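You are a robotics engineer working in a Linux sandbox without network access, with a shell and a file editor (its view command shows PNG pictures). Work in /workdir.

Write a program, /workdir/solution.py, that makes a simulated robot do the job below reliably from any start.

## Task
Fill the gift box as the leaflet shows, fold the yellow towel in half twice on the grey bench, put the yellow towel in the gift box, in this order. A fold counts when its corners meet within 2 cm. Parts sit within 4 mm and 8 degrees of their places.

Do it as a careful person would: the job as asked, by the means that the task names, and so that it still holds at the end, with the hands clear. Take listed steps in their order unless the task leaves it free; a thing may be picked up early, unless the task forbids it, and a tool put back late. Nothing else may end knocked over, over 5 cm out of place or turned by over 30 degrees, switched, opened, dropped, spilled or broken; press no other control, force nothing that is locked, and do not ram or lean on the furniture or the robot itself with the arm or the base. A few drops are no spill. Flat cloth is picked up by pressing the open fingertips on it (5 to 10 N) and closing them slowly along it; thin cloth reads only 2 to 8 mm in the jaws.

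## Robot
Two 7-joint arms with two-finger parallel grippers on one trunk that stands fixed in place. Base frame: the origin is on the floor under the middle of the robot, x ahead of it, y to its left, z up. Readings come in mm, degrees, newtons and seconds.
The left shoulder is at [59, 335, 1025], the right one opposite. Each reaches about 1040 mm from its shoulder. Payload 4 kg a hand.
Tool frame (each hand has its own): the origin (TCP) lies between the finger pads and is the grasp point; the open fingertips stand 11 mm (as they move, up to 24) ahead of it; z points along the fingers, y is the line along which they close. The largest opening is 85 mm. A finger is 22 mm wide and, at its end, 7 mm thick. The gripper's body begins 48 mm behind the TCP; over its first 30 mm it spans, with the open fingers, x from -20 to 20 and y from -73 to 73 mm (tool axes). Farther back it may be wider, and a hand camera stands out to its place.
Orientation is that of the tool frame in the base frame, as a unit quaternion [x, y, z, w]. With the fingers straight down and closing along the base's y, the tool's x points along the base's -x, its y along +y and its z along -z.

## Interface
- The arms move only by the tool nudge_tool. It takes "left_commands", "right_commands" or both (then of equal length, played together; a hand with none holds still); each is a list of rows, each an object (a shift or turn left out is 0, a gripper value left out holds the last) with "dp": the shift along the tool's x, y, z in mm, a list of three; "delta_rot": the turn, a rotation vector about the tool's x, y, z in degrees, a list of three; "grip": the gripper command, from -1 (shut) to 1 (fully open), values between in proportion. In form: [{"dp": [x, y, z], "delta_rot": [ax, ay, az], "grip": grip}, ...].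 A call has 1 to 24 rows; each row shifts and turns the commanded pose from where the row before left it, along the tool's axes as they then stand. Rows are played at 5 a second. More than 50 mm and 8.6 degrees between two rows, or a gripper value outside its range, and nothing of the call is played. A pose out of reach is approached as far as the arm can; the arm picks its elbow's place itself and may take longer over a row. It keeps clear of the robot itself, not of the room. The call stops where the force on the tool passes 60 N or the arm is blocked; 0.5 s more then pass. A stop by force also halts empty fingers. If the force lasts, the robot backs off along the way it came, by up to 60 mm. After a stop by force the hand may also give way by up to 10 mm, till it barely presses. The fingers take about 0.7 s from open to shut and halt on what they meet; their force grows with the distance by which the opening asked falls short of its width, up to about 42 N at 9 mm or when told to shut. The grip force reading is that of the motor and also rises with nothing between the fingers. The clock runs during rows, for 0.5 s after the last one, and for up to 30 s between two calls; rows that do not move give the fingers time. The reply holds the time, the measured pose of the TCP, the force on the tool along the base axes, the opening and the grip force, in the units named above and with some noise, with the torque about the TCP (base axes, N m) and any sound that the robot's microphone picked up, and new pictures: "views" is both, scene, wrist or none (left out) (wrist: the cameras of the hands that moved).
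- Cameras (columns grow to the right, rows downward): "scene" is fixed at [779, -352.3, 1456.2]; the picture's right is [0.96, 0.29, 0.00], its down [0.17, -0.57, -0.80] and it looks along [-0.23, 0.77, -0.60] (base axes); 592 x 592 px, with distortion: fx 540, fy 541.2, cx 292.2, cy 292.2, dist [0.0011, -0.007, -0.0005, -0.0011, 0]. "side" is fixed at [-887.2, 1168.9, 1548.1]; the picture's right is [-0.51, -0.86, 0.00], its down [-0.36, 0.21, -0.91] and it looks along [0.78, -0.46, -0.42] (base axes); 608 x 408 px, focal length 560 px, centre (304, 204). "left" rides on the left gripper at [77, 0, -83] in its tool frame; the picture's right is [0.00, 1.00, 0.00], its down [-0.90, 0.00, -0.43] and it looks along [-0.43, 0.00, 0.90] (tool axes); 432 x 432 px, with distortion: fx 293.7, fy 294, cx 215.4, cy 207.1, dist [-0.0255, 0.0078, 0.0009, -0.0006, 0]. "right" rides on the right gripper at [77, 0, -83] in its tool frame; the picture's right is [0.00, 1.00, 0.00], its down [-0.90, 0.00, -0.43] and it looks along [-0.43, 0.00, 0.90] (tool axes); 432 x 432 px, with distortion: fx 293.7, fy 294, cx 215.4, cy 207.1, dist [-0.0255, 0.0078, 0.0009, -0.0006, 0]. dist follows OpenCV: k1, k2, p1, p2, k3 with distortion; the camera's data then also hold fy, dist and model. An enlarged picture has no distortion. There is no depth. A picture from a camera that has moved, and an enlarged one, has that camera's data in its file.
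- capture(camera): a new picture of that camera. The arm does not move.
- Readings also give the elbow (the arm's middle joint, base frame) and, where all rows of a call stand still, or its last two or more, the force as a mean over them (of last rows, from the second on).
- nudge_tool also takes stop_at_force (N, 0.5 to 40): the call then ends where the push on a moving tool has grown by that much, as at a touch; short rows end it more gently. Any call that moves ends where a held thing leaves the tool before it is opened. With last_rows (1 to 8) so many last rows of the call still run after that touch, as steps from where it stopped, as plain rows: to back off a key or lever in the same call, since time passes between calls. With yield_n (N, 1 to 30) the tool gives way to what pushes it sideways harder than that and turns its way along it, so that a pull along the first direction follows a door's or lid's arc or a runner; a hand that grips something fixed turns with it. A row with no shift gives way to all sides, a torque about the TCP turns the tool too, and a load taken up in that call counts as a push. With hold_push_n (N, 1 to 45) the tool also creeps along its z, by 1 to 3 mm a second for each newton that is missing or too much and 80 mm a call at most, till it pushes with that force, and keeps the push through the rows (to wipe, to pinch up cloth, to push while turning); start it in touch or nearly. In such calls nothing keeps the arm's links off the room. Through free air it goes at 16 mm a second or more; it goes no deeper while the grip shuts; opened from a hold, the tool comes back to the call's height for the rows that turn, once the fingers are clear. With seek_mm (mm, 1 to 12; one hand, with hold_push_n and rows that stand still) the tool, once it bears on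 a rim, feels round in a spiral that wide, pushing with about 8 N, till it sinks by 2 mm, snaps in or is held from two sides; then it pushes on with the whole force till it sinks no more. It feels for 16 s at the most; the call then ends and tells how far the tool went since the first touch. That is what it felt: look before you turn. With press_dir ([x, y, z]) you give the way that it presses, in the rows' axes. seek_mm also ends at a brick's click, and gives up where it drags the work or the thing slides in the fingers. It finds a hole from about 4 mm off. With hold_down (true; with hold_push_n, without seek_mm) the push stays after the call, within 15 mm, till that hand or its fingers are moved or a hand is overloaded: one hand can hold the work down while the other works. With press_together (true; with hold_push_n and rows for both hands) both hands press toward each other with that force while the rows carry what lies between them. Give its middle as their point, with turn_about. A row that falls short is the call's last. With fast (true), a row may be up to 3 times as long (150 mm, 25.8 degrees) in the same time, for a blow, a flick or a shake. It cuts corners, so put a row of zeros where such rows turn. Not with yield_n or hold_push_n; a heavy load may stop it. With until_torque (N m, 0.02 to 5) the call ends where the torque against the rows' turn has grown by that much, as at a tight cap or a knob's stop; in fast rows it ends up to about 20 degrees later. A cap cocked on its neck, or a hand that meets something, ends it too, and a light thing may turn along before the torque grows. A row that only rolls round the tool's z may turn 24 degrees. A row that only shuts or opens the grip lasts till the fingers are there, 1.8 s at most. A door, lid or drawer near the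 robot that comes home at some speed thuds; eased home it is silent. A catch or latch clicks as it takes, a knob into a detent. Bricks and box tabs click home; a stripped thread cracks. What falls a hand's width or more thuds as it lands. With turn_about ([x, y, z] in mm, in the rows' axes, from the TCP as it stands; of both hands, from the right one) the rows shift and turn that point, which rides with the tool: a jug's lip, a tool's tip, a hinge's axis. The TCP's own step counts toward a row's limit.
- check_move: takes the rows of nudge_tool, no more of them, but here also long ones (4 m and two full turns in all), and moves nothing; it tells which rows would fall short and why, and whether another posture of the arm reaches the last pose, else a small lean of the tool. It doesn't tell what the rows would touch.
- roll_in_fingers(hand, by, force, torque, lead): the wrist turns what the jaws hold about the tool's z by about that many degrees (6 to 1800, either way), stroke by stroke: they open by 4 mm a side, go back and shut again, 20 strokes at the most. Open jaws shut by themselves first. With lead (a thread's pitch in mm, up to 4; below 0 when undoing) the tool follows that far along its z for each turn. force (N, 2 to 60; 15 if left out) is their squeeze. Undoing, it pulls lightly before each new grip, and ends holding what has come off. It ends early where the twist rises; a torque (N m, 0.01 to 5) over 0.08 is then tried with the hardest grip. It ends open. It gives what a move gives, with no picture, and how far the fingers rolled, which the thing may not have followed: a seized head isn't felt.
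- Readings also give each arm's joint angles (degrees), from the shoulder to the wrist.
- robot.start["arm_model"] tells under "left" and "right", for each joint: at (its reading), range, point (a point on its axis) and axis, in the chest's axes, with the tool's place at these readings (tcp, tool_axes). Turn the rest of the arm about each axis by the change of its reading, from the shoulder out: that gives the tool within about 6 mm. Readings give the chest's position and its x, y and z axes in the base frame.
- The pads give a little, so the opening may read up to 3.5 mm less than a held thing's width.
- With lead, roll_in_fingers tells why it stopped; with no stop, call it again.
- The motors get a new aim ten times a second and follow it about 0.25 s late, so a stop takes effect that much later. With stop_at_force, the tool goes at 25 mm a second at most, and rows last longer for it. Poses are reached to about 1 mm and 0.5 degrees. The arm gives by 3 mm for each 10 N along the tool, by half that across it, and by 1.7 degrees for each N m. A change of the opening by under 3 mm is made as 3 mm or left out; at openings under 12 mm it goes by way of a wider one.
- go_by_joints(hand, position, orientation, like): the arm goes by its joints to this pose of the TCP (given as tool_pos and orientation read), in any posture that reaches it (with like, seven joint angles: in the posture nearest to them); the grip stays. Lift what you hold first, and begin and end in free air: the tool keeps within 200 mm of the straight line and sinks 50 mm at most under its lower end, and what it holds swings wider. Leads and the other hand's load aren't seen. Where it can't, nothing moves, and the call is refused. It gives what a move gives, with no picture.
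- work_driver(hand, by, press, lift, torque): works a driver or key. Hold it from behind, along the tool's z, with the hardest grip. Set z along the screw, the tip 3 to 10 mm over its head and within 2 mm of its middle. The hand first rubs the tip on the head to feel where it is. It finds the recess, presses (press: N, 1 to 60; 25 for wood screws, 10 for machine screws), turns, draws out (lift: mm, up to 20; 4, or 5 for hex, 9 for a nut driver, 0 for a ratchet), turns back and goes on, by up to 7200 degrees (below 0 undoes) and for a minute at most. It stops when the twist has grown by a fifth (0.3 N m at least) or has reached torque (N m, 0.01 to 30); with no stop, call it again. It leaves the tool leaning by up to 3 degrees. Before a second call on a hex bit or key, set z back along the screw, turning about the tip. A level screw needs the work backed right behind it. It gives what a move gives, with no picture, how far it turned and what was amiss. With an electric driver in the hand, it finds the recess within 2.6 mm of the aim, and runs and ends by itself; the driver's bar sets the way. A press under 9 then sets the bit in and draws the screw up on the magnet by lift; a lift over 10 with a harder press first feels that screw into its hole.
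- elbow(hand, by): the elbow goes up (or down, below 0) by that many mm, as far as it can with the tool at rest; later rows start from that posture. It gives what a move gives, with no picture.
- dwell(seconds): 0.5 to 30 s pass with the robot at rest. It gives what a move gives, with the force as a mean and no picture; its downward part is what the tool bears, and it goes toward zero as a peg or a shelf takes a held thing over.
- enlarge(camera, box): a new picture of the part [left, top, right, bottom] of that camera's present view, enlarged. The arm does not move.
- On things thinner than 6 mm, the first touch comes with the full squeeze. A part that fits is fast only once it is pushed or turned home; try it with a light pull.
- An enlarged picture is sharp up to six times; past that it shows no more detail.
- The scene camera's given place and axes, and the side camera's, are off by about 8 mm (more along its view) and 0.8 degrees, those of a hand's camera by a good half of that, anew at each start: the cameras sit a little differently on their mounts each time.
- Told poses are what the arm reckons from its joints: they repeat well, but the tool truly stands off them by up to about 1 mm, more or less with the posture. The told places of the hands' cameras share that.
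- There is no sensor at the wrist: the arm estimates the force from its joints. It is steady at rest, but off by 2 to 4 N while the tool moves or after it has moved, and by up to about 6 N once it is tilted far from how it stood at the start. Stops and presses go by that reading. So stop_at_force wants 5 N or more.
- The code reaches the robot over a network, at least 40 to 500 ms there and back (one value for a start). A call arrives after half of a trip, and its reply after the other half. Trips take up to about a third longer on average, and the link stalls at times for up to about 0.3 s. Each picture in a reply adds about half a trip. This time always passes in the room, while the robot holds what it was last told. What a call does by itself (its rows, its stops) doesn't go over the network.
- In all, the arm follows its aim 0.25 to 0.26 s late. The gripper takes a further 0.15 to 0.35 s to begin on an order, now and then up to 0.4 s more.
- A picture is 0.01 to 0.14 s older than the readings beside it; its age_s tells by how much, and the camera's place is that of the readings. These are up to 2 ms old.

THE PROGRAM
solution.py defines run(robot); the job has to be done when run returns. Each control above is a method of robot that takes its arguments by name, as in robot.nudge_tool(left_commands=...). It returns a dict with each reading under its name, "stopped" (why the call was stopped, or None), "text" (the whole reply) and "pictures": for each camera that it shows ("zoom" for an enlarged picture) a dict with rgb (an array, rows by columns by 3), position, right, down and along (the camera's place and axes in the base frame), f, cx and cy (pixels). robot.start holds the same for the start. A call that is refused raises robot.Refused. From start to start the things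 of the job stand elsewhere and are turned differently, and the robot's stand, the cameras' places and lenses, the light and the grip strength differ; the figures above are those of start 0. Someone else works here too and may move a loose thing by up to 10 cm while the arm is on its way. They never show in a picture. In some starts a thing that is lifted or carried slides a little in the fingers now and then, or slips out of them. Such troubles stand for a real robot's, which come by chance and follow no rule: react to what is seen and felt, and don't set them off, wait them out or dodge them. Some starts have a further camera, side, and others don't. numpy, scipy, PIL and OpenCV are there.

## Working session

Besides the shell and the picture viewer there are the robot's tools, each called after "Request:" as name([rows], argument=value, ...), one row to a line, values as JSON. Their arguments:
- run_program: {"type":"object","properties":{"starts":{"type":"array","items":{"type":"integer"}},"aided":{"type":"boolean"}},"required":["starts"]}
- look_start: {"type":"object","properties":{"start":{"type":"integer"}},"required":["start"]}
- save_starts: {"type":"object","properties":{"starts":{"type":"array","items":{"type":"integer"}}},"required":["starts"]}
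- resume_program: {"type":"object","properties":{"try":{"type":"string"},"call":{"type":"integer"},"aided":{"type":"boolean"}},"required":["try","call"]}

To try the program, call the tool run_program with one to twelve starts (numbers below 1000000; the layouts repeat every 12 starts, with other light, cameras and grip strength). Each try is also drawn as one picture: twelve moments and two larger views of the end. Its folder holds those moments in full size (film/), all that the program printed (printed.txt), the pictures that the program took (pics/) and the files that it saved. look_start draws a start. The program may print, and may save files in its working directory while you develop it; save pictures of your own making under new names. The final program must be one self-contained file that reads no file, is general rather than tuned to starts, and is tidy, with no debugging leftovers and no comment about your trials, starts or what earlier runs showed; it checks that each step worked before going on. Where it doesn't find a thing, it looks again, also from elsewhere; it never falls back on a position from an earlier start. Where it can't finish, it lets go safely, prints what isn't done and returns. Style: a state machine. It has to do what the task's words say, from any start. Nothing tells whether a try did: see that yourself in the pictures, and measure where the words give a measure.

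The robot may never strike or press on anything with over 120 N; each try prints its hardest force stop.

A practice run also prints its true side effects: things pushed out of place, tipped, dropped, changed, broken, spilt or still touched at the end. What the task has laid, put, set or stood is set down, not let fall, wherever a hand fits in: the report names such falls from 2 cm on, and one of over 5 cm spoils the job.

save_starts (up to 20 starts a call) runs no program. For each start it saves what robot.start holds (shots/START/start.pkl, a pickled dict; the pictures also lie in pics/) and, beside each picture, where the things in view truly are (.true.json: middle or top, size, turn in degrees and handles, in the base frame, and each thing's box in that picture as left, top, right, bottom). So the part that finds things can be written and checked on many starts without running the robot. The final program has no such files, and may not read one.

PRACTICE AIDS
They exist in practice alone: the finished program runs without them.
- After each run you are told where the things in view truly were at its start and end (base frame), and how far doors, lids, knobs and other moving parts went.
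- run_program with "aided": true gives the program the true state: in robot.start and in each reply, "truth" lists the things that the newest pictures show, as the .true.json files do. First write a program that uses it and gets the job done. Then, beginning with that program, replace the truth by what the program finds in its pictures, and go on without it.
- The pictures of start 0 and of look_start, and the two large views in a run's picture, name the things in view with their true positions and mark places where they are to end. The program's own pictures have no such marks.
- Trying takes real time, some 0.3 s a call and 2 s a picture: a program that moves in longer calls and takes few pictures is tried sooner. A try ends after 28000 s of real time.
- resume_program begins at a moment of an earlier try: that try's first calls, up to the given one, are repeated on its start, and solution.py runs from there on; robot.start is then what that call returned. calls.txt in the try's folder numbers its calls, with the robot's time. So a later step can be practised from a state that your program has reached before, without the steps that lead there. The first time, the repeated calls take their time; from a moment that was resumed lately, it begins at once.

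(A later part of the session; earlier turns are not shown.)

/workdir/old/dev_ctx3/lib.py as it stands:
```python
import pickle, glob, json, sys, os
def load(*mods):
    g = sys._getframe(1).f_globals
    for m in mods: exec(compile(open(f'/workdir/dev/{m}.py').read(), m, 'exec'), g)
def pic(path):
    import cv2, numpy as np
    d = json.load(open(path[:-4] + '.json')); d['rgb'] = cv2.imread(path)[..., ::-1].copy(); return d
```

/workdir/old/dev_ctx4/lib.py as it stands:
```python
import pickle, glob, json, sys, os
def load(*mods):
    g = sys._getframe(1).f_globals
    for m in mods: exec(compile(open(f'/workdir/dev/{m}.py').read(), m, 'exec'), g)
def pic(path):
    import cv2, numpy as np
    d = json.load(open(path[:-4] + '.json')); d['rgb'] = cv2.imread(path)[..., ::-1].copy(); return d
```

```bash
cd /workdir/dev; ./lg 052 'TROUBLE' 120 | uniq -c -f2 | head -90; diff /tmp/m_cloth_051.py m_cloth.py | head -120
```

```text
      1 == runs/052_start132
      1 [185 408.4] TROUBLE take_ends the towel is not in view
      1 == runs/052_start133
      1 [235 509.7] TROUBLE take_ends the towel is not in view
      1 == runs/052_start134
      1 [50 83.2] TROUBLE take_ends the fingers did not get hold of the towel
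      1 == runs/052_start135
      1 [102 205.4] TROUBLE fold_once the towel slipped from the fingers
     36 [212 438.6] TROUBLE look_at_towel the towel is not in view
      1 == runs/052_start136
      1 [66 120.5] TROUBLE spread the towel slipped from the fingers
      1 [185 375.5] TROUBLE take_ends the towel is not in view
      1 == runs/052_start137
      1 [51 85] TROUBLE take_ends a move was cut short (stopped in row 5 (left hand): the held thing left the tool; the commande
      2 [193 374.4] TROUBLE take_ends the towel is not in view
      3 == runs/052_start138
      1 [51 89] TROUBLE take_ends the fingers did not get hold of the towel
     36 [245 495.3] TROUBLE look_at_towel the towel is not in view
      1 == runs/052_start141
      1 [109 233.6] TROUBLE spread the towel slipped from the fingers
      1 [153 340] TROUBLE take_ends the fingers did not get hold of the towel
      1 == runs/052_start142
      1 [55 121.5] TROUBLE take_ends no end of the towel lies free
      1 == runs/052_start143
     37 [165 361.9] TROUBLE look_at_towel the towel is not in view
8,9c8,9
< HEM_SHIFT, EDGE_SHORT = 11.0, 8.0
< ONCE_FOLDED, TWICE_FOLDED = np.array([283.0, 211.0]), np.array([146.0, 213.0])
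---
> HEM_SHIFT, EDGE_SHORT = 11.0, 9.0
> ONCE_FOLDED, TWICE_FOLDED = np.array([284.0, 209.0]), np.array([146.0, 211.0])
12a13
> # The flatter the fingers point as it lands, the less its layers slide on each other.
14c15
< LAYING = ((92, 300, 88), (100, 180, 88), (72, 148, 85), (5, 95, 75), (-45, 56, 65), (-75, 30, 55))
---
> LAYING = ((92, 300, 88), (98, 215, 62), (98, 180, 60), (72, 148, 60), (5, 95, 60), (-45, 56, 58), (-75, 30, 55))
72c73
<         self.missed = []
---
>         self.missed, self.facing = [], None
146c147
<     def two_hands(self, frame, left_x, right_x, way, speed=180.0, facing=40.0):
---
>     def two_hands(self, frame, left_x, right_x, way, speed=180.0, facing=(90.0, 90.0)):
149,150c150,151
<         left = [touching(self.left, frame.apply([left_x, y, z]), tool_down(ahead - facing, lean, ahead), axis) for y, z, lean, _ in way]
<         right = [touching(self.right, frame.apply([right_x, y, z]), tool_down(ahead + facing, lean, ahead), axis, 712) for y, z, _, lean in way]
---
>         left = [touching(self.left, frame.apply([left_x, y, z]), tool_down(ahead - facing[0], lean, ahead), axis) for y, z, lean, _ in way]
>         right = [touching(self.right, frame.apply([right_x, y, z]), tool_down(ahead + facing[1], lean, ahead), axis, 712) for y, z, _, lean in way]
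233a235,241
>     def swing_round(self):
>         """The left hand carries its end high round the right one, so that a flap that lies across the towel falls free."""
>         tip, rise = self.grasp(self.right), math.sqrt(max(self.apart(), 190.0) ** 2 - 140.0 ** 2)
>         steps = [(tip + z * UP, 140 * heading(bearing) + rise * UP) for z, bearing in ((45, 100), (90, 138), (125, 176))]
>         self.rig.go({self.left: [touching(self.left, low + offset, tool_down(60, 8, 90)) for low, offset in steps],
>                      self.right: [touching(self.right, low, self.right.pose.R, span=712.0) for low, _ in steps]}, speed=200.0)
> 
236,241c244,251
<         ways = {arm: [arm.pose.shifted(60 * UP)] for arm in (self.left, self.right) if arm.pose.p[2] < 150}
<         if self.left not in ways:
<             ways[self.right] = [self.right.pose.shifted([max(0, self.left.pose.p[0] + 130 - self.right.pose.p[0]), -15, 60])]
<         elif self.apart() < 230:
<             ways[self.left] = [self.left.pose.shifted(60 * UP - 35 * ALONG)]
<         self.rig.go(ways)
---
>         # A corner that is turned too far from the way it was taken rolls its edge under.
>         self.facing = (-25.0 if angle_between(level(self.left.pose.R[:, 0]), heading(160)) < 35 else 40.0), 40.0
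>         note('FACING', azimuth(self.left.pose.R[:, 0]), azimuth(self.right.pose.R[:, 0]), self.facing, self.apart())  #D
>         if self.left.pose.p[2] > 120:
>             self.swing_round()
>         else:
>             self.rig.go({self.left: [self.left.pose.shifted(60 * UP - 35 * ALONG * (self.apart() < 230))],
>                          self.right: [self.right.pose.shifted(60 * UP * (self.right.pose.p[2] < 150))]})
243c253
<         self.two_hands(self.lane, 140 - width, 140, [(110, 300, 0, 40), (60, 440, 5, 38)])
---
>         self.two_hands(self.lane, 140 - width, 140, [(110, 300, 0, 40), (60, 440, 5, 38)], 180.0, self.facing)
259c269
<                                                              (170, depth - 80, 0, 40), (235, depth - 145, 0, 45)], 170.0)
---
>                                                              (170, depth - 80, 0, 40), (235, depth - 145, 0, 45)], 170.0, self.facing)
295c305
<                                                 (270, 155, 20, 62), (230, 135, 15, 55), (185, 85, 5, 45), (170, 35, 0, 42)], 150.0)
---
>                                                 (270, 155, 20, 62), (230, 135, 15, 55), (185, 85, 5, 45), (170, 35, 0, 42)], 150.0, self.facing)
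323c333
<         self.two_hands(self.lane, -half, half, [(50, 50, 0, 10), (50, 200, 0, 30)], 200.0, 90.0)
---
>         self.two_hands(self.lane, -half, half, [(50, 50, 0, 10), (50, 200, 0, 30)], 200.0)
328,330c338,340
<         self.two_hands(self.lane, -half, half, [(50, 330, 10, 35), (10, 400, 15, 35)], 200.0, 90.0)
<         self.two_hands(self.lane, -half, half, [(-60, 400, 15, 25), (-60, 270, 10, 15), (90, 235, 10, 35), (255, 228, 5, 60)], 150.0, 90.0)
<         self.two_hands(self.lane, -half, half, [(272, 180, -15, 62)], 100.0, 90.0)
---
>         self.two_hands(self.lane, -half, half, [(50, 330, 10, 35), (10, 400, 15, 35)], 200.0)
>         self.two_hands(self.lane, -half, half, [(-60, 400, 15, 25), (-60, 270, 10, 15), (90, 235, 10, 35), (255, 228, 5, 60)], 150.0)
>         self.two_hands(self.lane, -half, half, [(272, 180, -15, 62)], 100.0)
362c372,375
<         for i, way in enumerate(([(190, 160, -15, 55), (160, 135, -10, 45), (120, 108, 0, 35)], [(75, 66, 0, 25)], [(45, 40, 0, 20)], [(27, 22, 0, 15)])):
---
>         legs = [(190, 180, -15, 55), (160, 170, -10, 45), (122, 146, 0, 35)], [(75, 87, 0, 25)], [(45, 46, 0, 20)], [(27, 22, 0, 15)]
>         k = coin(0.6, 1.0); note('RAISE', k)  #D
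>         legs = [[(y, {190: 160 + 25 * k, 160: 135 + 43 * k, 122: 108 + 48 * k, 75: 66 + 26 * k, 45: 40 + 8 * k}.get(y, z), a, b) for y, z, a, b in leg] for leg in legs]  #D
>         for i, way in enumerate(legs):
366c379
<             self.two_hands(self.release_frame(half, hem), -half, half, way, 110.0, 90.0)
---
>             self.two_hands(self.release_frame(half, hem), -half, half, way, 110.0)
380c393
<         goal = near_left + frame.R @ [EDGE_SHORT, -3, 0]
---
>         goal = near_left + frame.R @ [EDGE_SHORT, -4, 0]
388,393c401,404
<         def on_arc(arm, step):
<             """A grip that reads thin holds the flap nearer its edge, and has to go farther."""
<             r, more = (middle - edges[arm]) @ way, np.interp(arm.width, [4.2, 5.4], [12, 0])
<             d, z = [(45, 25), (80, 70), (r, r - 38), (r + 45 + more / 2, 72 + more / 2), (2 * r - 33 + more, 36)][step]
<             turns = [(5, 25), (0, 30), (5, 33), (10 + shy, 32), (15 + shy, 30)] if arm is right else [(5, 0)] + [(0, 0)] * 4
<             return touching(arm, edges[arm] + d * way + z * UP, axes(*turns[step]), inward, 716 if arm is right else 708)
---
>         def path(arm, turns, span):
>             r = (middle - edges[arm]) @ way
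>             arc = [(45, 25), (80, 70), (r, r - 38), (r + 45, 72), (2 * r - 33, 36)]
>             return [touching(arm, edges[arm] + d * way + z * UP, axes(*pair), inward, span) for (d, z), pair in zip(arc, turns)]
399,402c410,417
<         for steps in ((0, 1, 2), (3,), (4,), (4,)):
<             self.rig.go({arm: [on_arc(arm, step) for step in steps] for arm in (left, right)}, speed=100.0)
<             note('ARC', left.width, right.width, cs(self.rig))  #D
<             self.holding(left, right)
---
>         self.rig.go({left: path(left, [(5, 0)] + [(0, 0)] * 4, 708),
>                      right: path(right, [(5, 25), (0, 30), (5, 33), (10 + shy, 32), (15 + shy, 30)], 716)}, speed=100.0)
>         self.holding(left, right)
>         note('ARC', left.width, right.width, cs(self.rig))  #D
>         # A grip that reads thin holds the flap nearer its edge, and has to go farther.
>         more = {arm: np.interp(arm.width, [4.2, 5.2], [13, 0]) for arm in (left, right)}
>         if any(more.values()):
>             self.rig.go({arm: [arm.pose.shifted(mm * way)] for arm, mm in more.items()}, speed=60.0)
425c440
<         for end, yaw, side in itertools.product((bay, bay * spun(180)), range(-20, 31, 10), (-1, 1)):
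---
>         for end, yaw, side, square in itertools.product((bay, bay * spun(180)), range(-20, 31, 10), (-1, 1), (2, 0)):
427c442
```

```bash
cd /workdir/dev; python3 t_A.py A 6 290 $(cd /workdir/runs; ls -d 052_*) && cp /workdir/v/a.png /workdir/v/b.png; python3 t_A.py B 5 300 $(cd /workdir/runs; ls -d 052_*); ./lg 052 'GAP\|RAISE\|INSIDE' 130 | head -90
```

```text
== runs/052_start132
[106 232.8] RAISE 0.6
[117 248.3] GAP1 worst 10 [[126,49,5],[116,47,9],[-145,41,7],[-137,46,3]]
[129 277] GAP2 worst 34 [[-140,34,20],[-151,34,14],[-172,46,8],[-163,51,3]]
[152 334.2] GAP3 worst 38 [[251,317,37],[252,328,33],[263,339,7],[250,302,9]] [[-52,-112,33],[-63,-113,29],[-76,-105,3],[-38,-111,
[155 340.8] INSIDE True [89.9,116.3]
== runs/052_start133
[109 221] RAISE 1
[120 233.9] GAP1 worst 30 [[223,46,3],[209,20,3],[-62,27,3],[-53,42,4]]
== runs/052_start134
[114 226.5] RAISE 1
[125 238.7] GAP1 worst 26 [[101,21,5],[84,1,5],[-184,37,3],[-175,46,3]]
[217 444] RAISE 0.6
[228 455.1] GAP1 worst 15 [[135,49,3],[126,37,3],[-149,41,9],[-141,42,3]]
[240 478.9] GAP2 worst 20 [[-156,49,30],[-171,36,16],[-167,47,8],[-158,49,3]]
[263 529.3] GAP3 worst 14 [[213,89,28],[199,85,20],[204,94,11],[213,88,7]] [[-61,-106,24],[-74,-110,16],[-71,-102,7],[-61,-107,3]]
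[266 533.4] INSIDE True [80,113.8]
== runs/052_start135
[147 302.8] RAISE 0.6
[158 316.4] GAP1 worst 18 [[117,44,4],[132,54,3],[-145,48,3],[-156,47,8]]
[170 342.9] GAP2 worst 17 [[-157,37,12],[-155,51,33],[-153,52,3],[-163,53,9]]
[193 397.2] GAP3 worst 17 [[330,351,17],[335,346,30],[339,346,7],[347,355,10]] [[-71,-107,12],[-69,-101,25],[-71,-98,2],[-82,-93,5
[197 405.4] INSIDE True [85.1,108.8]
== runs/052_start136
== runs/052_start137
[119 230] RAISE 1
[130 240.9] GAP1 worst 28 [[132,32,3],[151,53,3],[-127,41,3],[-134,26,3]]
[142 267.1] GAP2 worst 26 [[-134,17,14],[-134,43,29],[-129,40,3],[-136,25,3]]
[165 315.4] GAP3 worst 20 [[274,83,21],[273,102,31],[280,100,7],[272,88,10]] [[-72,-108,17],[-70,-88,27],[-63,-92,3],[-73,-102,6]]
[168 319.4] INSIDE True [78.9,112.3]
== runs/052_start138
== runs/052_start139
[125 226.2] RAISE 1
[136 237.7] GAP1 worst 24 [[170,31,3],[187,49,3],[-91,44,3],[-101,35,5]]
== runs/052_start140
[179 374.2] RAISE 0.6
[190 385.5] GAP1 worst 14 [[132,54,9],[146,56,3],[-130,39,3],[-141,35,7]]
[203 409.8] GAP2 worst 19 [[-156,27,16],[-146,40,33],[-153,38,3],[-164,34,7]]
[226 457.1] GAP3 worst 20 [[327,98,21],[339,103,36],[331,105,7],[319,103,10]] [[-67,-107,17],[-56,-101,32],[-63,-100,3],[-75,-102,
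[229 461.2] INSIDE True [80.2,110.8]
== runs/052_start141
== runs/052_start142
[127 317.8] RAISE 1
[138 335.7] GAP1 worst 31 [[203,45,3],[187,19,3],[-83,32,3],[-72,47,3]]
== runs/052_start143
[101 224.5] RAISE 0.6
[112 238.6] GAP1 worst 22 [[144,59,6],[162,71,4],[-115,36,3],[-128,35,6]]
[124 267.1] GAP2 worst 14 [[-139,30,11],[-136,41,31],[-127,37,3],[-141,38,6]]
[147 324] GAP3 worst 14 [[335,108,16],[340,113,31],[349,107,7],[337,113,9]] [[-77,-105,12],[-74,-99,27],[-63,-102,3],[-76,-100,5]]
[150 329] INSIDE True [79.2,110.4]
```

View /workdir/v/b.png

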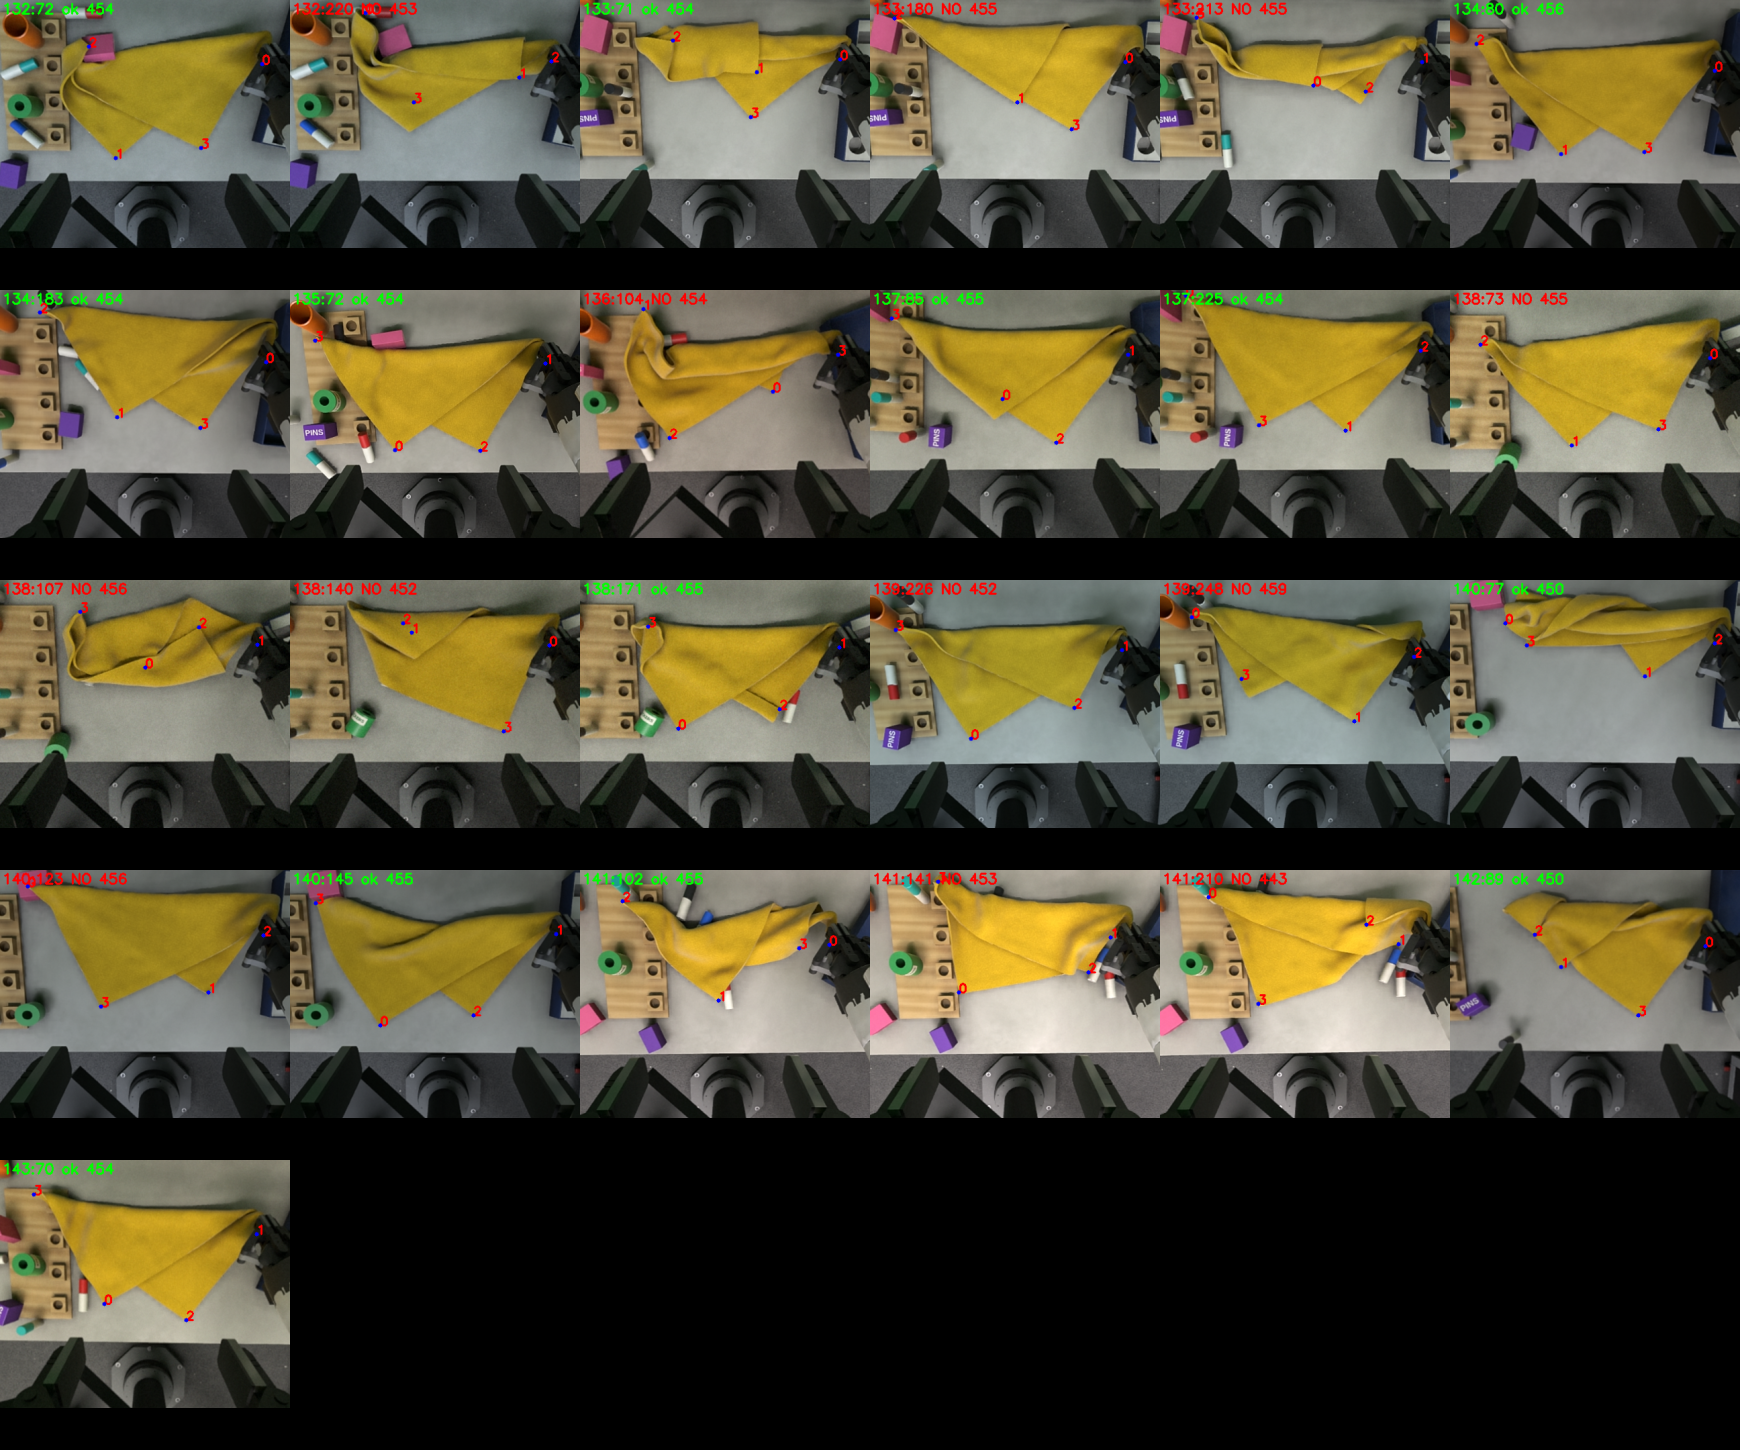

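View /workdir/v/a.png

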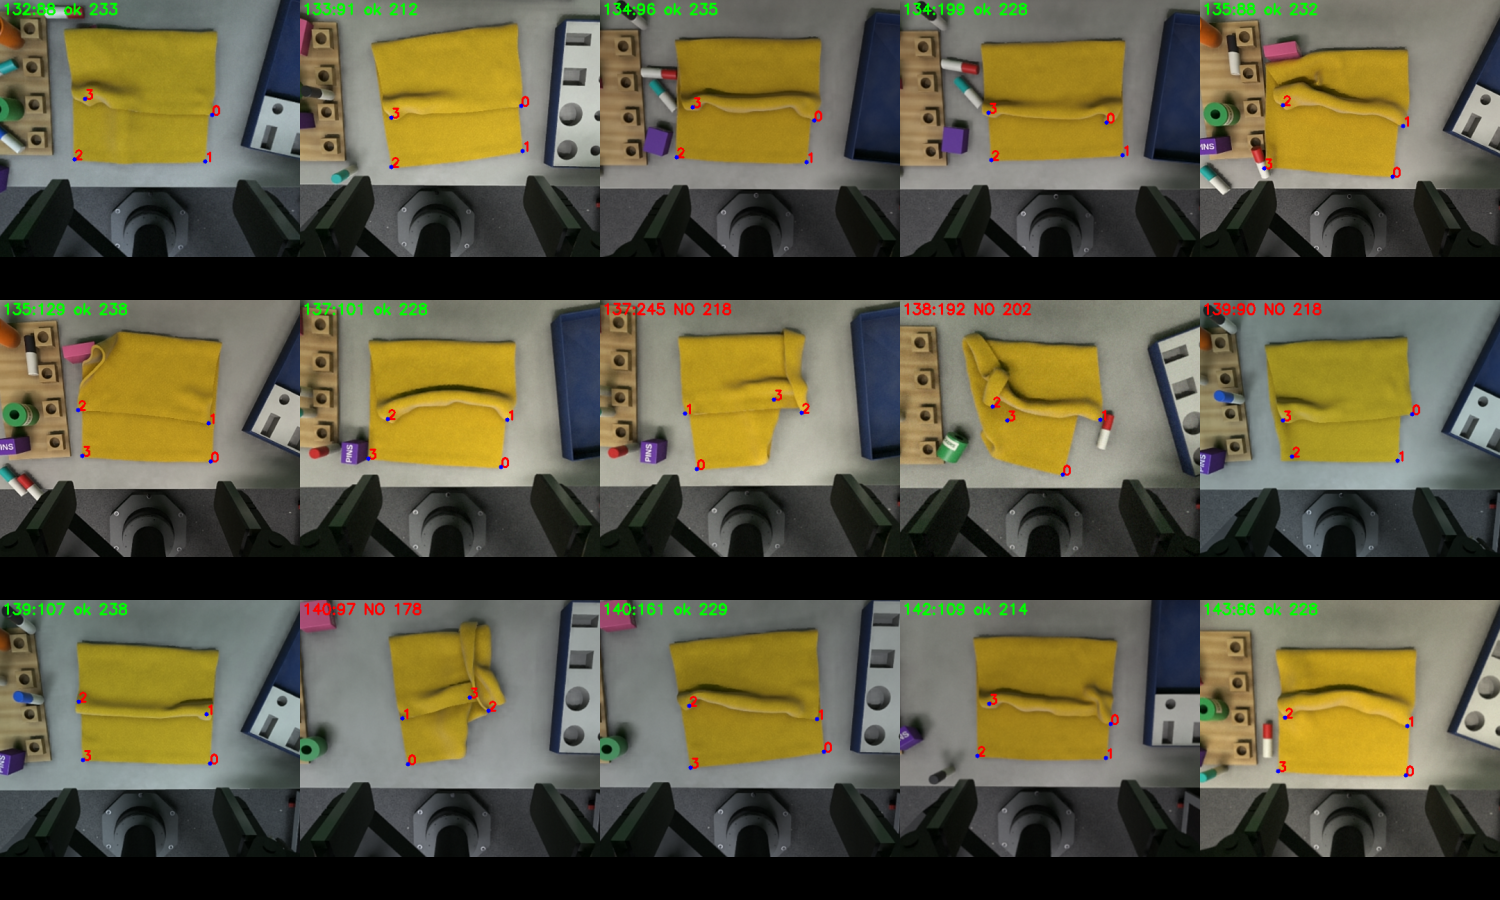

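```bash
cd /workdir/dev; cat t_fold6.py; python3 t_fold6.py '052_*'; python3 t_fold6.py '051_*'; python3 t_fold6.py '049_*'
```

```text
from t_fold import *
import pickle
I=lambda x:str(np.round(x).astype(int).tolist()).replace(' ','')
for F in folds(sys.argv[1]):
    t=C(F['TOOK'][0]); up=list(np.argsort(t[:,1])[:2]); up.sort(key=lambda i:t[i,0]); low=[{0:1,1:0,2:3,3:2}[i] for i in up]
    log=pickle.load(open(glob.glob('/workdir/runs/*'+F['run'])[0]+'/log.pkl','rb')); c=int(F['LOW'][0].split()[0][1:]); r=log[c][2]
    s=F['run'][-10:]+f" w{r['left_width']},{r['right_width']}"
    for l in F['HEM'][-4:]:
        e=l[l.index('[['):]; e=np.array(eval(e[:e.index(']]')+2])); s+=f" y{I(C(l)[low,1])} e{I(e[:,1]-C(l)[low,1])}"
    lo=C(F['LOW'][0]); g=C(F['GAP1'][0])
    print(s,'| low',I(lo[low,1]),'end',I(g[low,1]),'ex',I(e[:,0]-g[low,0]),'z',I(lo[up,2]),'gap',I((g[up]-g[low])[:,1]))
2_start132 w4.3,3.2 y[53,49] e[-6,10] y[53,49] e[-3,11] y[53,49] e[-3,-1] y[53,49] e[-3,-1] | low [46,49] end [46,49] ex [-11,6] z [26,21] gap [-5,-2]
2_start133 w3.8,3.5 y[43,46] e[-7,-4] y[43,46] e[-4,-4] y[43,46] e[-4,-1] y[42,46] e[-2,-1] | low [42,46] end [42,46] ex [-1,3] z [24,23] gap [-15,-26]
2_start134 w4.1,3.1 y[47,21] e[-5,-4] y[47,21] e[-3,-4] y[47,21] e[-2,0] y[47,21] e[-2,0] | low [47,22] end [46,21] ex [1,4] z [24,30] gap [-9,-20]
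2_start134 w4.1,4.1 y[46,49] e[-4,-6] y[46,49] e[-3,-6] y[46,49] e[-3,-1] y[46,49] e[-3,0] | low [44,49] end [42,49] ex [0,3] z [24,21] gap [-1,-12]
2_start135 w4.5,3.9 y[52,54] e[-1,-4] y[52,54] e[-1,-4] y[52,54] e[-1,-1] y[52,54] e[0,-1] | low [50,54] end [48,54] ex [-2,2] z [27,23] gap [-1,-10]
2_start137 w4.4,4.0 y[50,46] e[-4,-4] y[44,51] e[-3,-2] y[44,51] e[-2,0] y[44,51] e[-2,1] | low [43,54] end [41,53] ex [-2,0] z [25,23] gap [-15,-21]
2_start139 w4.0,4.0 y[44,48] e[-2,-4] y[44,49] e[-2,-4] y[44,49] e[-2,0] y[44,49] e[-2,0] | low [44,49] end [44,49] ex [-1,1] z [24,24] gap [-9,-18]
2_start140 w4.5,4.0 y[44,54] e[-4,-6] y[43,55] e[-3,-5] y[43,55] e[-2,-2] y[43,55] e[-2,-1] | low [41,56] end [39,56] ex [-1,2] z [24,16] gap [-4,-2]
2_start142 w3.8,3.5 y[48,45] e[-6,-2] y[48,45] e[-3,-4] y[48,45] e[-3,-1] y[48,45] e[-2,-1] | low [48,45] end [47,45] ex [-1,4] z [25,22] gap [-15,-26]
2_start143 w4.3,4.1 y[50,65] e[-4,-7] y[46,67] e[-2,-3] y[46,67] e[-1,0] y[46,67] e[-1,0] | low [42,68] end [36,71] ex [-2,0] z [22,21] gap [-1,-12]
1_start120 w4.3,4.1 y[46,49] e[-6,-1] y[46,49] e[-4,0] y[46,49] e[-3,-2] y[46,49] e[-5,-2] | low [37,49] end [35,49] ex [-1,2] z [25,23] gap [1,-5]
1_start121 w4.0,4.0 y[56,55] e[-5,-5] y[56,55] e[-2,-4] y[56,55] e[-2,-1] y[56,55] e[-2,-1] | low [54,55] end [52,55] ex [0,1] z [23,25] gap [5,0]
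1_start122 w4.1,4.1 y[49,51] e[-7,-4] y[49,51] e[-5,-1] y[49,51] e[-4,1] y[49,51] e[-4,0] | low [41,51] end [39,51] ex [-2,2] z [23,23] gap [7,0]
1_start124 w4.0,3.6 y[44,44] e[0,-2] y[44,44] e[-1,-2] y[44,44] e[-1,-1] y[42,44] e[-2,0] | low [29,44] end [24,44] ex [-3,-1] z [24,17] gap [8,6]
1_start126 w3.9,3.6 y[59,56] e[-8,-8] y[59,56] e[-5,-6] y[59,56] e[-4,1] y[59,56] e[-4,1] | low [54,56] end [53,56] ex [-2,3] z [25,22] gap [4,0]
1_start128 w4.0,3.7 y[44,54] e[-4,-5] y[44,54] e[-3,-3] y[44,54] e[-2,-2] y[44,54] e[-2,-1] | low [37,54] end [36,54] ex [0,0] z [25,25] gap [1,-5]
1_start129 w3.9,3.9 y[51,55] e[-2,-1] y[50,56] e[0,0] y[50,56] e[-1,-1] y[48,56] e[0,-1] | low [39,56] end [38,56] ex [0,2] z [23,22] gap [6,-2]
1_start130 w4.0,4.0 y[53,59] e[-2,-3] y[52,59] e[-1,-3] y[52,59] e[0,-1] y[52,59] e[-1,-1] | low [47,58] end [47,58] ex [0,2] z [26,22] gap [5,-7]
1_start131 w4.4,4.0 y[43,51] e[-4,0] y[43,52] e[-3,0] y[43,52] e[-2,-1] y[42,52] e[-1,0] | low [34,51] end [32,52] ex [-2,0] z [25,20] gap [2,-1]
9_start108 w3.1,4.0 y[49,63] e[-4,-4] y[47,65] e[-3,-4] y[47,65] e[-3,-2] y[39,66] e[-3,-2] | low [17,66] end [17,66] ex [-8,-1] z [42,20] gap [8,3]
9_start109 w3.2,4.0 y[32,51] e[1,-1] y[32,51] e[0,-2] y[32,51] e[0,0] y[32,51] e[0,0] | low [31,51] end [31,51] ex [3,5] z [35,27] gap [-2,-4]
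9_start110 w4.0,2.3 y[51,37] e[-8,-8] y[51,37] e[-4,-5] y[51,37] e[-4,0] y[51,37] e[-3,0] | low [51,37] end [50,37] ex [0,4] z [24,40] gap [-3,-10]
9_start111 w4.0,4.3 y[53,52] e[-5,-4] y[53,52] e[-4,-5] y[53,52] e[-3,0] y[48,53] e[-2,-1] | low [36,52] end [34,52] ex [-4,0] z [25,15] gap [4,2]
9_start112 w4.0,2.9 y[53,49] e[-6,-2] y[53,49] e[-4,0] y[53,49] e[-4,-1] y[53,49] e[-4,-1] | low [52,49] end [51,49] ex [-1,3] z [24,16] gap [-3,-5]
9_start113 w3.9,3.9 y[45,49] e[-1,2] y[45,49] e[-1,1] y[45,49] e[0,-1] y[45,49] e[0,0] | low [43,49] end [43,49] ex [0,5] z [24,21] gap [-6,-4]
9_start115 w4.1,4.1 y[49,56] e[-4,-4] y[49,56] e[-3,-4] y[49,56] e[-3,0] y[47,56] e[-2,0] | low [39,56] end [39,56] ex [-2,0] z [22,23] gap [5,4]
9_start116 w6.0,4.1 y[58,51] e[-1,-4] y[58,51] e[-2,-4] y[58,51] e[-2,0] y[57,51] e[-2,0] | low [56,50] end [56,50] ex [-1,3] z [28,26] gap [-12,-13]
9_start117 w4.3,4.0 y[44,45] e[-6,-6] y[44,45] e[-5,-4] y[44,45] e[-4,-1] y[42,45] e[-3,0] | low [34,44] end [32,44] ex [-2,1] z [25,23] gap [1,-1]
9_start118 w4.1,4.1 y[50,56] e[-5,-2] y[50,56] e[-3,-2] y[50,56] e[-2,0] y[49,56] e[-2,-1] | low [42,56] end [41,56] ex [-3,0] z [23,21] gap [4,1]
9_start119 w4.0,4.0 y[45,52] e[-4,-1] y[45,52] e[-3,1] y[45,52] e[-2,-1] y[44,52] e[-2,-1] | low [37,51] end [37,51] ex [-2,1] z [24,23] gap [2,0]
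```

```bash
cd /workdir/dev; ./lo 052_start133 92 124 220; ./lo 052_start137 105 133 220;  ./lo 052_start135 186 214 200; cat m_out.py
```

```text
[98 190.3] NEAR [[-60.6,24.3,4],[217,31.1,4]] [[215,129,14],[217,37,3],[-60,28,3],[-45,131,8]]
[104 209.1] PINCH left w 4.5 [-46,39,4] lean 2.7 c2[-12,-1,1] 45.3
[104 209.1] PINCH right w 3.8 [202,48,2] lean 6.5 c1[13,-1,2] 45.3
[104 209.1] TOOK [-60.6,24.3,4] [217,31.1,4] [[216,117,13],[215,47,4],[-59,38,5],[-45,116,8]]
[109 221] CORNER left [([-52,36],1.6,[130,152],'c3[0,7,-1]')]
[109 221] RAISE 1
[109 221] HEM [[-52,36],[228,42.2]] [[223,46,3],[213,271,180],[-61,272,182],[-52,43,3]]
[111 224.1] CORNER left [([-52.7,39.1],0.9,[122,72],'c3[0,4,-1]')]
[111 224.1] HEM [[-52.7,39.1],[227.2,42.4]] [[223,46,3],[210,155,156],[-63,148,159],[-52,43,3]]
[113 226.1] CORNER left [([-51.9,39.5],0.6,[106,44],'c3[0,3,-1]')]
[114 226.1] CORNER right [([223.8,45.3],0.2,[70,122],'c0[-1,1,-1]')]
[114 226.1] HEM [[-54,39.5],[226,45.4]] [[223,46,3],[212,109,93],[-63,106,93],[-52,43,3]]
[116 228.4] CORNER left [([-52.1,40.4],1,[100,28],'c3[0,2,-1]')]
[117 228.4] CORNER right [([224.1,44.9],0.4,[30,122],'c0[-1,2,-1]')]
[117 228.4] HEM [[-54,40.4],[226,44.9]] [[223,46,3],[211,83,48],[-63,78,50],[-52,42,3]]
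[118 230.6] LOW [-49,61,22] [199,65,22] [[223,46,3],[211,65,23],[-62,60,24],[-52,42,5]]
[120 233.9] GAP1 worst 30 [[223,46,3],[209,20,3],[-62,27,3],[-53,42,4]]
[123 239.4] OBLONG [-65.6,24.7,0] -0.3 [285.2,215.4] [290.3,221.5] 0.956
[123 239.4] TIPS (-64,27 f0.6 d350 c2[2,0,-4]) (-65,240 f0.7 d451 c3[12,-197,-3]) (222,240 f1.1 d327 c0[1,-194,-4]) (207,18 f3.1 d161 c1[1,1,-4])
[108 204.1] NEAR [[-117.3,22.2,4],[157.7,33.4,4]] [[158,37,3],[152,137,8],[-83,111,7],[-115,21,3]]
[114 218.1] PINCH left w 6.1 [-104,38,3] lean 2.3 c3[-12,-2,3] 42.8
[114 218.1] PINCH right w 4.8 [143,49,2] lean 8.6 c0[15,-1,0] 42.8
[114 218.1] TOOK [-117.3,22.2,4] [157.7,33.4,4] [[158,48,2],[153,126,8],[-84,95,7],[-115,37,6]]
[119 230] CORNER left [([-128.7,45.9],0.8,[156,134],'c2[0,4,-1]')]
[119 230] RAISE 1
[119 230] HEM [[-128.7,45.9],[151.3,42.2]] [[159,271,180],[150,46,3],[-129,50,3],[-114,273,184]]
[121 233.2] CORNER left [([-128.7,41.2],0.2,[120,86],'c2[1,3,-1]')]
[121 233.2] HEM [[-128.7,41.2],[151.2,49.3]] [[140,159,155],[150,51,3],[-128,44,3],[-134,164,160]]
[123 234.8] CORNER left [([-129,41.8],0.1,[110,46],'c2[1,2,-1]')]
[124 234.8] CORNER right [([150.9,51.4],0.2,[72,128],'c1[-1,0,-1]')]
[124 234.8] HEM [[-129,41.8],[150.9,51.4]] [[136,121,93],[150,51,3],[-128,44,3],[-138,112,95]]
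[126 236.7] CORNER left [([-128.7,42.4],0.2,[102,28],'c2[1,1,-1]')]
[127 236.7] CORNER right [([151.6,51.9],0.2,[32,132],'c1[-2,0,-1]')]
[127 236.7] HEM [[-128.5,42.4],[151.3,51.9]] [[136,93,49],[150,51,3],[-128,44,3],[-136,82,52]]
[128 238.2] LOW [-124,65,21] [123,78,22] [[137,77,23],[151,54,3],[-127,43,3],[-136,64,25]]
[130 240.9] GAP1 worst 28 [[132,32,3],[151,53,3],[-127,41,3],[-134,26,3]]
[133 246] OBLONG [-138.4,29.3,0] 1.2 [287.2,212.2] [292.4,216.9] 0.957
[133 246] EDGES [-139.1,26.2,0] [150.8,31.8,0] [143.3,248.4,0] [[132,32,3],[151,53,3],[-127,41,3],[-134,26,3]]
[186 374.7]   ! ['every row is in reach']
[186 374.7] REACHES every row is in reach
[188 379.5] STACK 9.6 worst 16 [[25,-28,30],[30,-13,43],[32,-16,12],[20,-15,16]]
[189 384] LEG 9.6 [81,163,301] worst 42 [[28,172,333],[37,186,325],[37,143,316],[22,161,316]]
[190 388.8] LEG 9.3 [489,216,302] worst 45 [[509,265,337],[523,244,331],[484,266,317],[501,278,316]]
[191 393] LEG 9.3 [337,288,36] worst 27 [[342,345,60],[355,326,68],[339,340,35],[346,351,35]]
[193 397.2] GAP3 worst 17 [[330,351,17],[335,346,30],[339,346,7],[347,355,10]] [[-71,-107,12],[-69,-101,25],[-71,-98,2],[-82,-93,5]]
[197 405.4] FINDBOX [(0.98,284),(0.01,251),(0.04,284),(0.97,284)]
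[197 405.4] BOX [379,197.1,0] 65.8
[197 405.4] INSIDE True [85.1,108.8]
[197 405.4] OBLONG [-76.2,-108.3,0] 1.1 [144.2,209.3] [151.4,213.5] 0.925
[201 417.3] PINCH left w 8.4 [402,253,18] lean 20.2 c1[-62,88,15] 60
[204 421.3]   ! ['left hand out of reach,approached as far as the arm can: row 7 (row 7: joint 4 at its end (1 is at the shoulder); short by 29 mm and 0 degrees)']
[207 427]   ! ['left hand out of reach,approached as far as the arm can: row 2 (row 2: joint 4 at its end (1 is at the shoulder); short by 30 mm and 0 degrees)']
[212 438.6] TROUBLE look_at_towel the towel is not in view
[214 439.8] TROUBLE look_at_towel the towel is not in view


# ---------------------------------------------------------------- seeing the towel

SHORT, LONG = 280.0, 420.0


def towel_mask(view, board):
    """The towel's pixels. Pale ones count too, but not before the wooden board, if its pose is given."""
    r, g, b = np.moveaxis(balanced(view), 2, 0)
    depth, hue = (g - b) / (g + 15), (g - b) / np.maximum(r - b, 1.0)
    sure = (depth > 0.5) & (hue > 0.55) & (hue < 1.4)
    likely = sure | ((depth > 0.2) & (hue > 0.68) & (hue < 1.4))
    likely |= (depth > 0.17) & (hue > 0.55) & (hue < 1.4) & (ndimage.distance_transform_edt(~ndimage.binary_opening(likely)) < 6)
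    if board:
        x, y, _ = np.moveaxis(board.local(view.on_level(np.moveaxis(np.indices(view.size), 0, 2).swapaxes(0, 1), 15.0)), 2, 0)
        likely &= (depth > 0.42) | (np.abs(x) > 78) | (np.abs(y) > 155)
    labels, _ = ndimage.label(cv2.morphologyEx(likely.astype(np.uint8), cv2.MORPH_OPEN, np.ones((3, 3))))
    votes = np.bincount(labels[sure & (labels > 0)], minlength=2)
    if votes.max() < 60:
        raise Trouble("the towel is not in view")
    return ndimage.binary_fill_holes(labels == votes.argmax())


def contour(mask):
    return max(cv2.findContours(mask.astype(np.uint8), cv2.RETR_EXTERNAL, cv2.CHAIN_APPROX_NONE)[0], key=len)[:, 0].astype(float)


def resample(points, step):
    closed = np.vstack([points, points[:1]])
    s = np.concatenate([[0], np.cumsum(np.linalg.norm(np.diff(closed, axis=0), axis=1))])
    t = np.arange(0, s[-1], step)
    return np.column_stack([np.interp(t, s, closed[:, i]) for i in range(points.shape[1])])


def outline(view, z, board=None):
    points = view.on_level(ndimage.gaussian_filter1d(contour(towel_mask(view, board)), 1.2, axis=0, mode="wrap"), z)
    if cv2.contourArea(points[:, :2].astype(np.float32), oriented=True) < 0:
        points = points[::-1]
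    return resample(points, 2.0)


class Tip:
    """A convex corner of an outline, with the two edges that leave it."""

    def __init__(self, ring, i):
        self.edges, self.runs, self.paths, middles, self.bend = [], [], [], [], 0.0
        for way in (1, -1):
            path = ring[(i + way * np.arange(min(170, len(ring) // 2))) % len(ring)]
            near = path[3:17]
            d = np.linalg.svd(near - near.mean(axis=0))[2][0]
            d = d * np.sign(d @ (near[-1] - near[0]))
            self.bend = max(self.bend, np.abs((near - near.mean(axis=0)) @ np.cross(UP, d)).max())
            n = 17
            while n < len(path):
                chord = unit(path[n] - path[3])
                if np.abs((path[3:n] - path[3]) @ np.cross(UP, chord)).max() > 2.0 + 0.05 * n:
                    break
                n += 1
            self.edges.append(d), self.runs.append(2.0 * max(n - 3, 10)), self.paths.append(path), middles.append(near.mean(axis=0))
        self.angle = angle_between(*self.edges)
        t = np.linalg.lstsq(np.column_stack([self.edges[0], -self.edges[1]]), middles[1] - middles[0], rcond=None)[0]
        self.p = middles[0] + t[0] * self.edges[0]
        self.blunt = norm(self.p - ring[i])
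        if self.blunt > 5:
            self.p = ring[i]
        self.inward = unit(unit(self.paths[0][14] - self.p) + unit(self.paths[1][14] - self.p))
        self.flaw = abs(self.angle - 90) / 12 + max(0, self.blunt - 2.5) / 2 + max(0, self.bend - 0.8) / 1.0

    def squareness(self):
        """The way the first edge runs, if the corner is square: from the straight parts of both edges."""
        ways = []
        for path, run, square in zip(self.paths, self.runs, (0, -90)):
            line = path[4:int(min(run, 130) / 2)]
            way = np.linalg.svd(line - line.mean(axis=0))[2][0]
            ways.append(heading(azimuth(way * (way @ (line[-1] - line[0]))) + square) * len(line) ** 3)
        return unit(sum(ways))


def tips(ring):
    ahead, behind = unit(np.roll(ring, -8, axis=0) - ring), unit(ring - np.roll(ring, 8, axis=0))
    bend = np.degrees(np.arctan2(np.cross(behind, ahead)[:, 2], (behind * ahead).sum(axis=1)))
    peaks = np.flatnonzero((bend == ndimage.maximum_filter1d(bend, 13, mode="wrap")) & (bend > 45))
    return [Tip(ring, i) for i in peaks]


def near_end(ring):
    """The tips at the left and the right end of the side of the outline that faces the robot."""
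    front = [t for t in tips(ring) if t.p[1] < ring[:, 1].min() + 110]
    if not front:
        return None, None
    return min(front, key=lambda t: 0.7 * t.p[1] + t.p[0]), min(front, key=lambda t: 0.7 * t.p[1] - t.p[0])


def near_hem(ring):
    """The ends of a whole short hem that lies flat, in one layer, and faces the robot; None if there is none."""
    a, b = near_end(ring)
    if a is None or cv2.contourArea(ring[:, :2].astype(np.float32)) < 0.55 * SHORT * LONG or not SHORT - 20 < norm(b.p - a.p) < SHORT + 25:
        return None
    hem = Pose(a.p, turn(UP, azimuth(b.p - a.p)))
    x, y, _ = hem.local(ring).T
    front = (x > 20) & (x < SHORT - 20) & (y < 50)
    sides = [(y > 15) & (y < 80) & (np.abs(x - end) < 60) for end in (0, SHORT)]
    if min(side.sum() for side in sides) < 15 or np.ptp(y[front]) > 14 or max(np.ptp(x[side]) for side in sides) > 20:
        return None
    slope, start = np.polyfit(x[front], y[front], 1)
    ends = [np.median(x[side & (y < 45)]) for side in sides]
    return [hem.apply([end, start + slope * end, 0]) for end in ends] if abs(ends[1] - ends[0] - SHORT) < 14 else None


class Oblong:
    """The rectangle that fits an outline: its frame at the near left corner, its size, and how well it is filled."""

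    def __init__(self, ring):
        flat = ring[:, :2].astype(np.float32)
        R = turn(UP, (cv2.minAreaRect(flat)[2] + 45) % 90 - 45)
        for _ in range(2):
            local = ring @ R
            low, high = local.min(axis=0), local.max(axis=0)
            inner = (local > low + 0.12 * (high - low)) & (local < high - 0.12 * (high - low))
            lower = local < (low + high) / 2
            sides = [[local[inner[:, 1 - i] & (lower[:, i] == first)] for first in (True, False)] for i in (0, 1)]
            slopes = [np.polyfit(side[:, 1 - i], side[:, i], 1)[0] * (1 if i else -1) for i in (0, 1) for side in sides[i]]
            R, fitted = R @ turn(UP, math.degrees(np.median(slopes))), R
        low, high = ([np.median(sides[i][k][:, i]) for i in (0, 1)] for k in (0, 1))
        self.frame, self.size = Pose(fitted @ [*low, 0.0], fitted), np.subtract(high, low)
        self.overall = np.ptp(local[:, :2], axis=0)
        self.fill = cv2.contourArea(flat) / self.overall.prod()

    def measures(self, size, excess, slack=14.0):
        """Whether it is a neat stack of this size, with no layer standing out by more than `slack`.

        Edges that miss each other make it larger, by half as much; `excess` is how much of that may be, in x and y."""
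        note('OBLONG', self.frame.p, azimuth(self.frame.R[:, 0]), self.size, self.overall, f'{self.fill:.3f}')  #D
        return ((self.size > size - 9) & (self.size < size + excess) & (self.overall < size + slack)).all() and self.fill > 0.88


def bounding_corner(ring, frame, ways):
    """The corner of the box round the outline's layers, at the end that these signs of the frame's x and y point to."""
    local = (frame.local(ring) * [*ways, 1])[:, :2]
    near = local[np.abs(local - local[local.sum(axis=1).argmax()]).max(axis=1) < 32]
    return frame.apply([*(np.percentile(near, 92, axis=0) * ways), 0.0])
```

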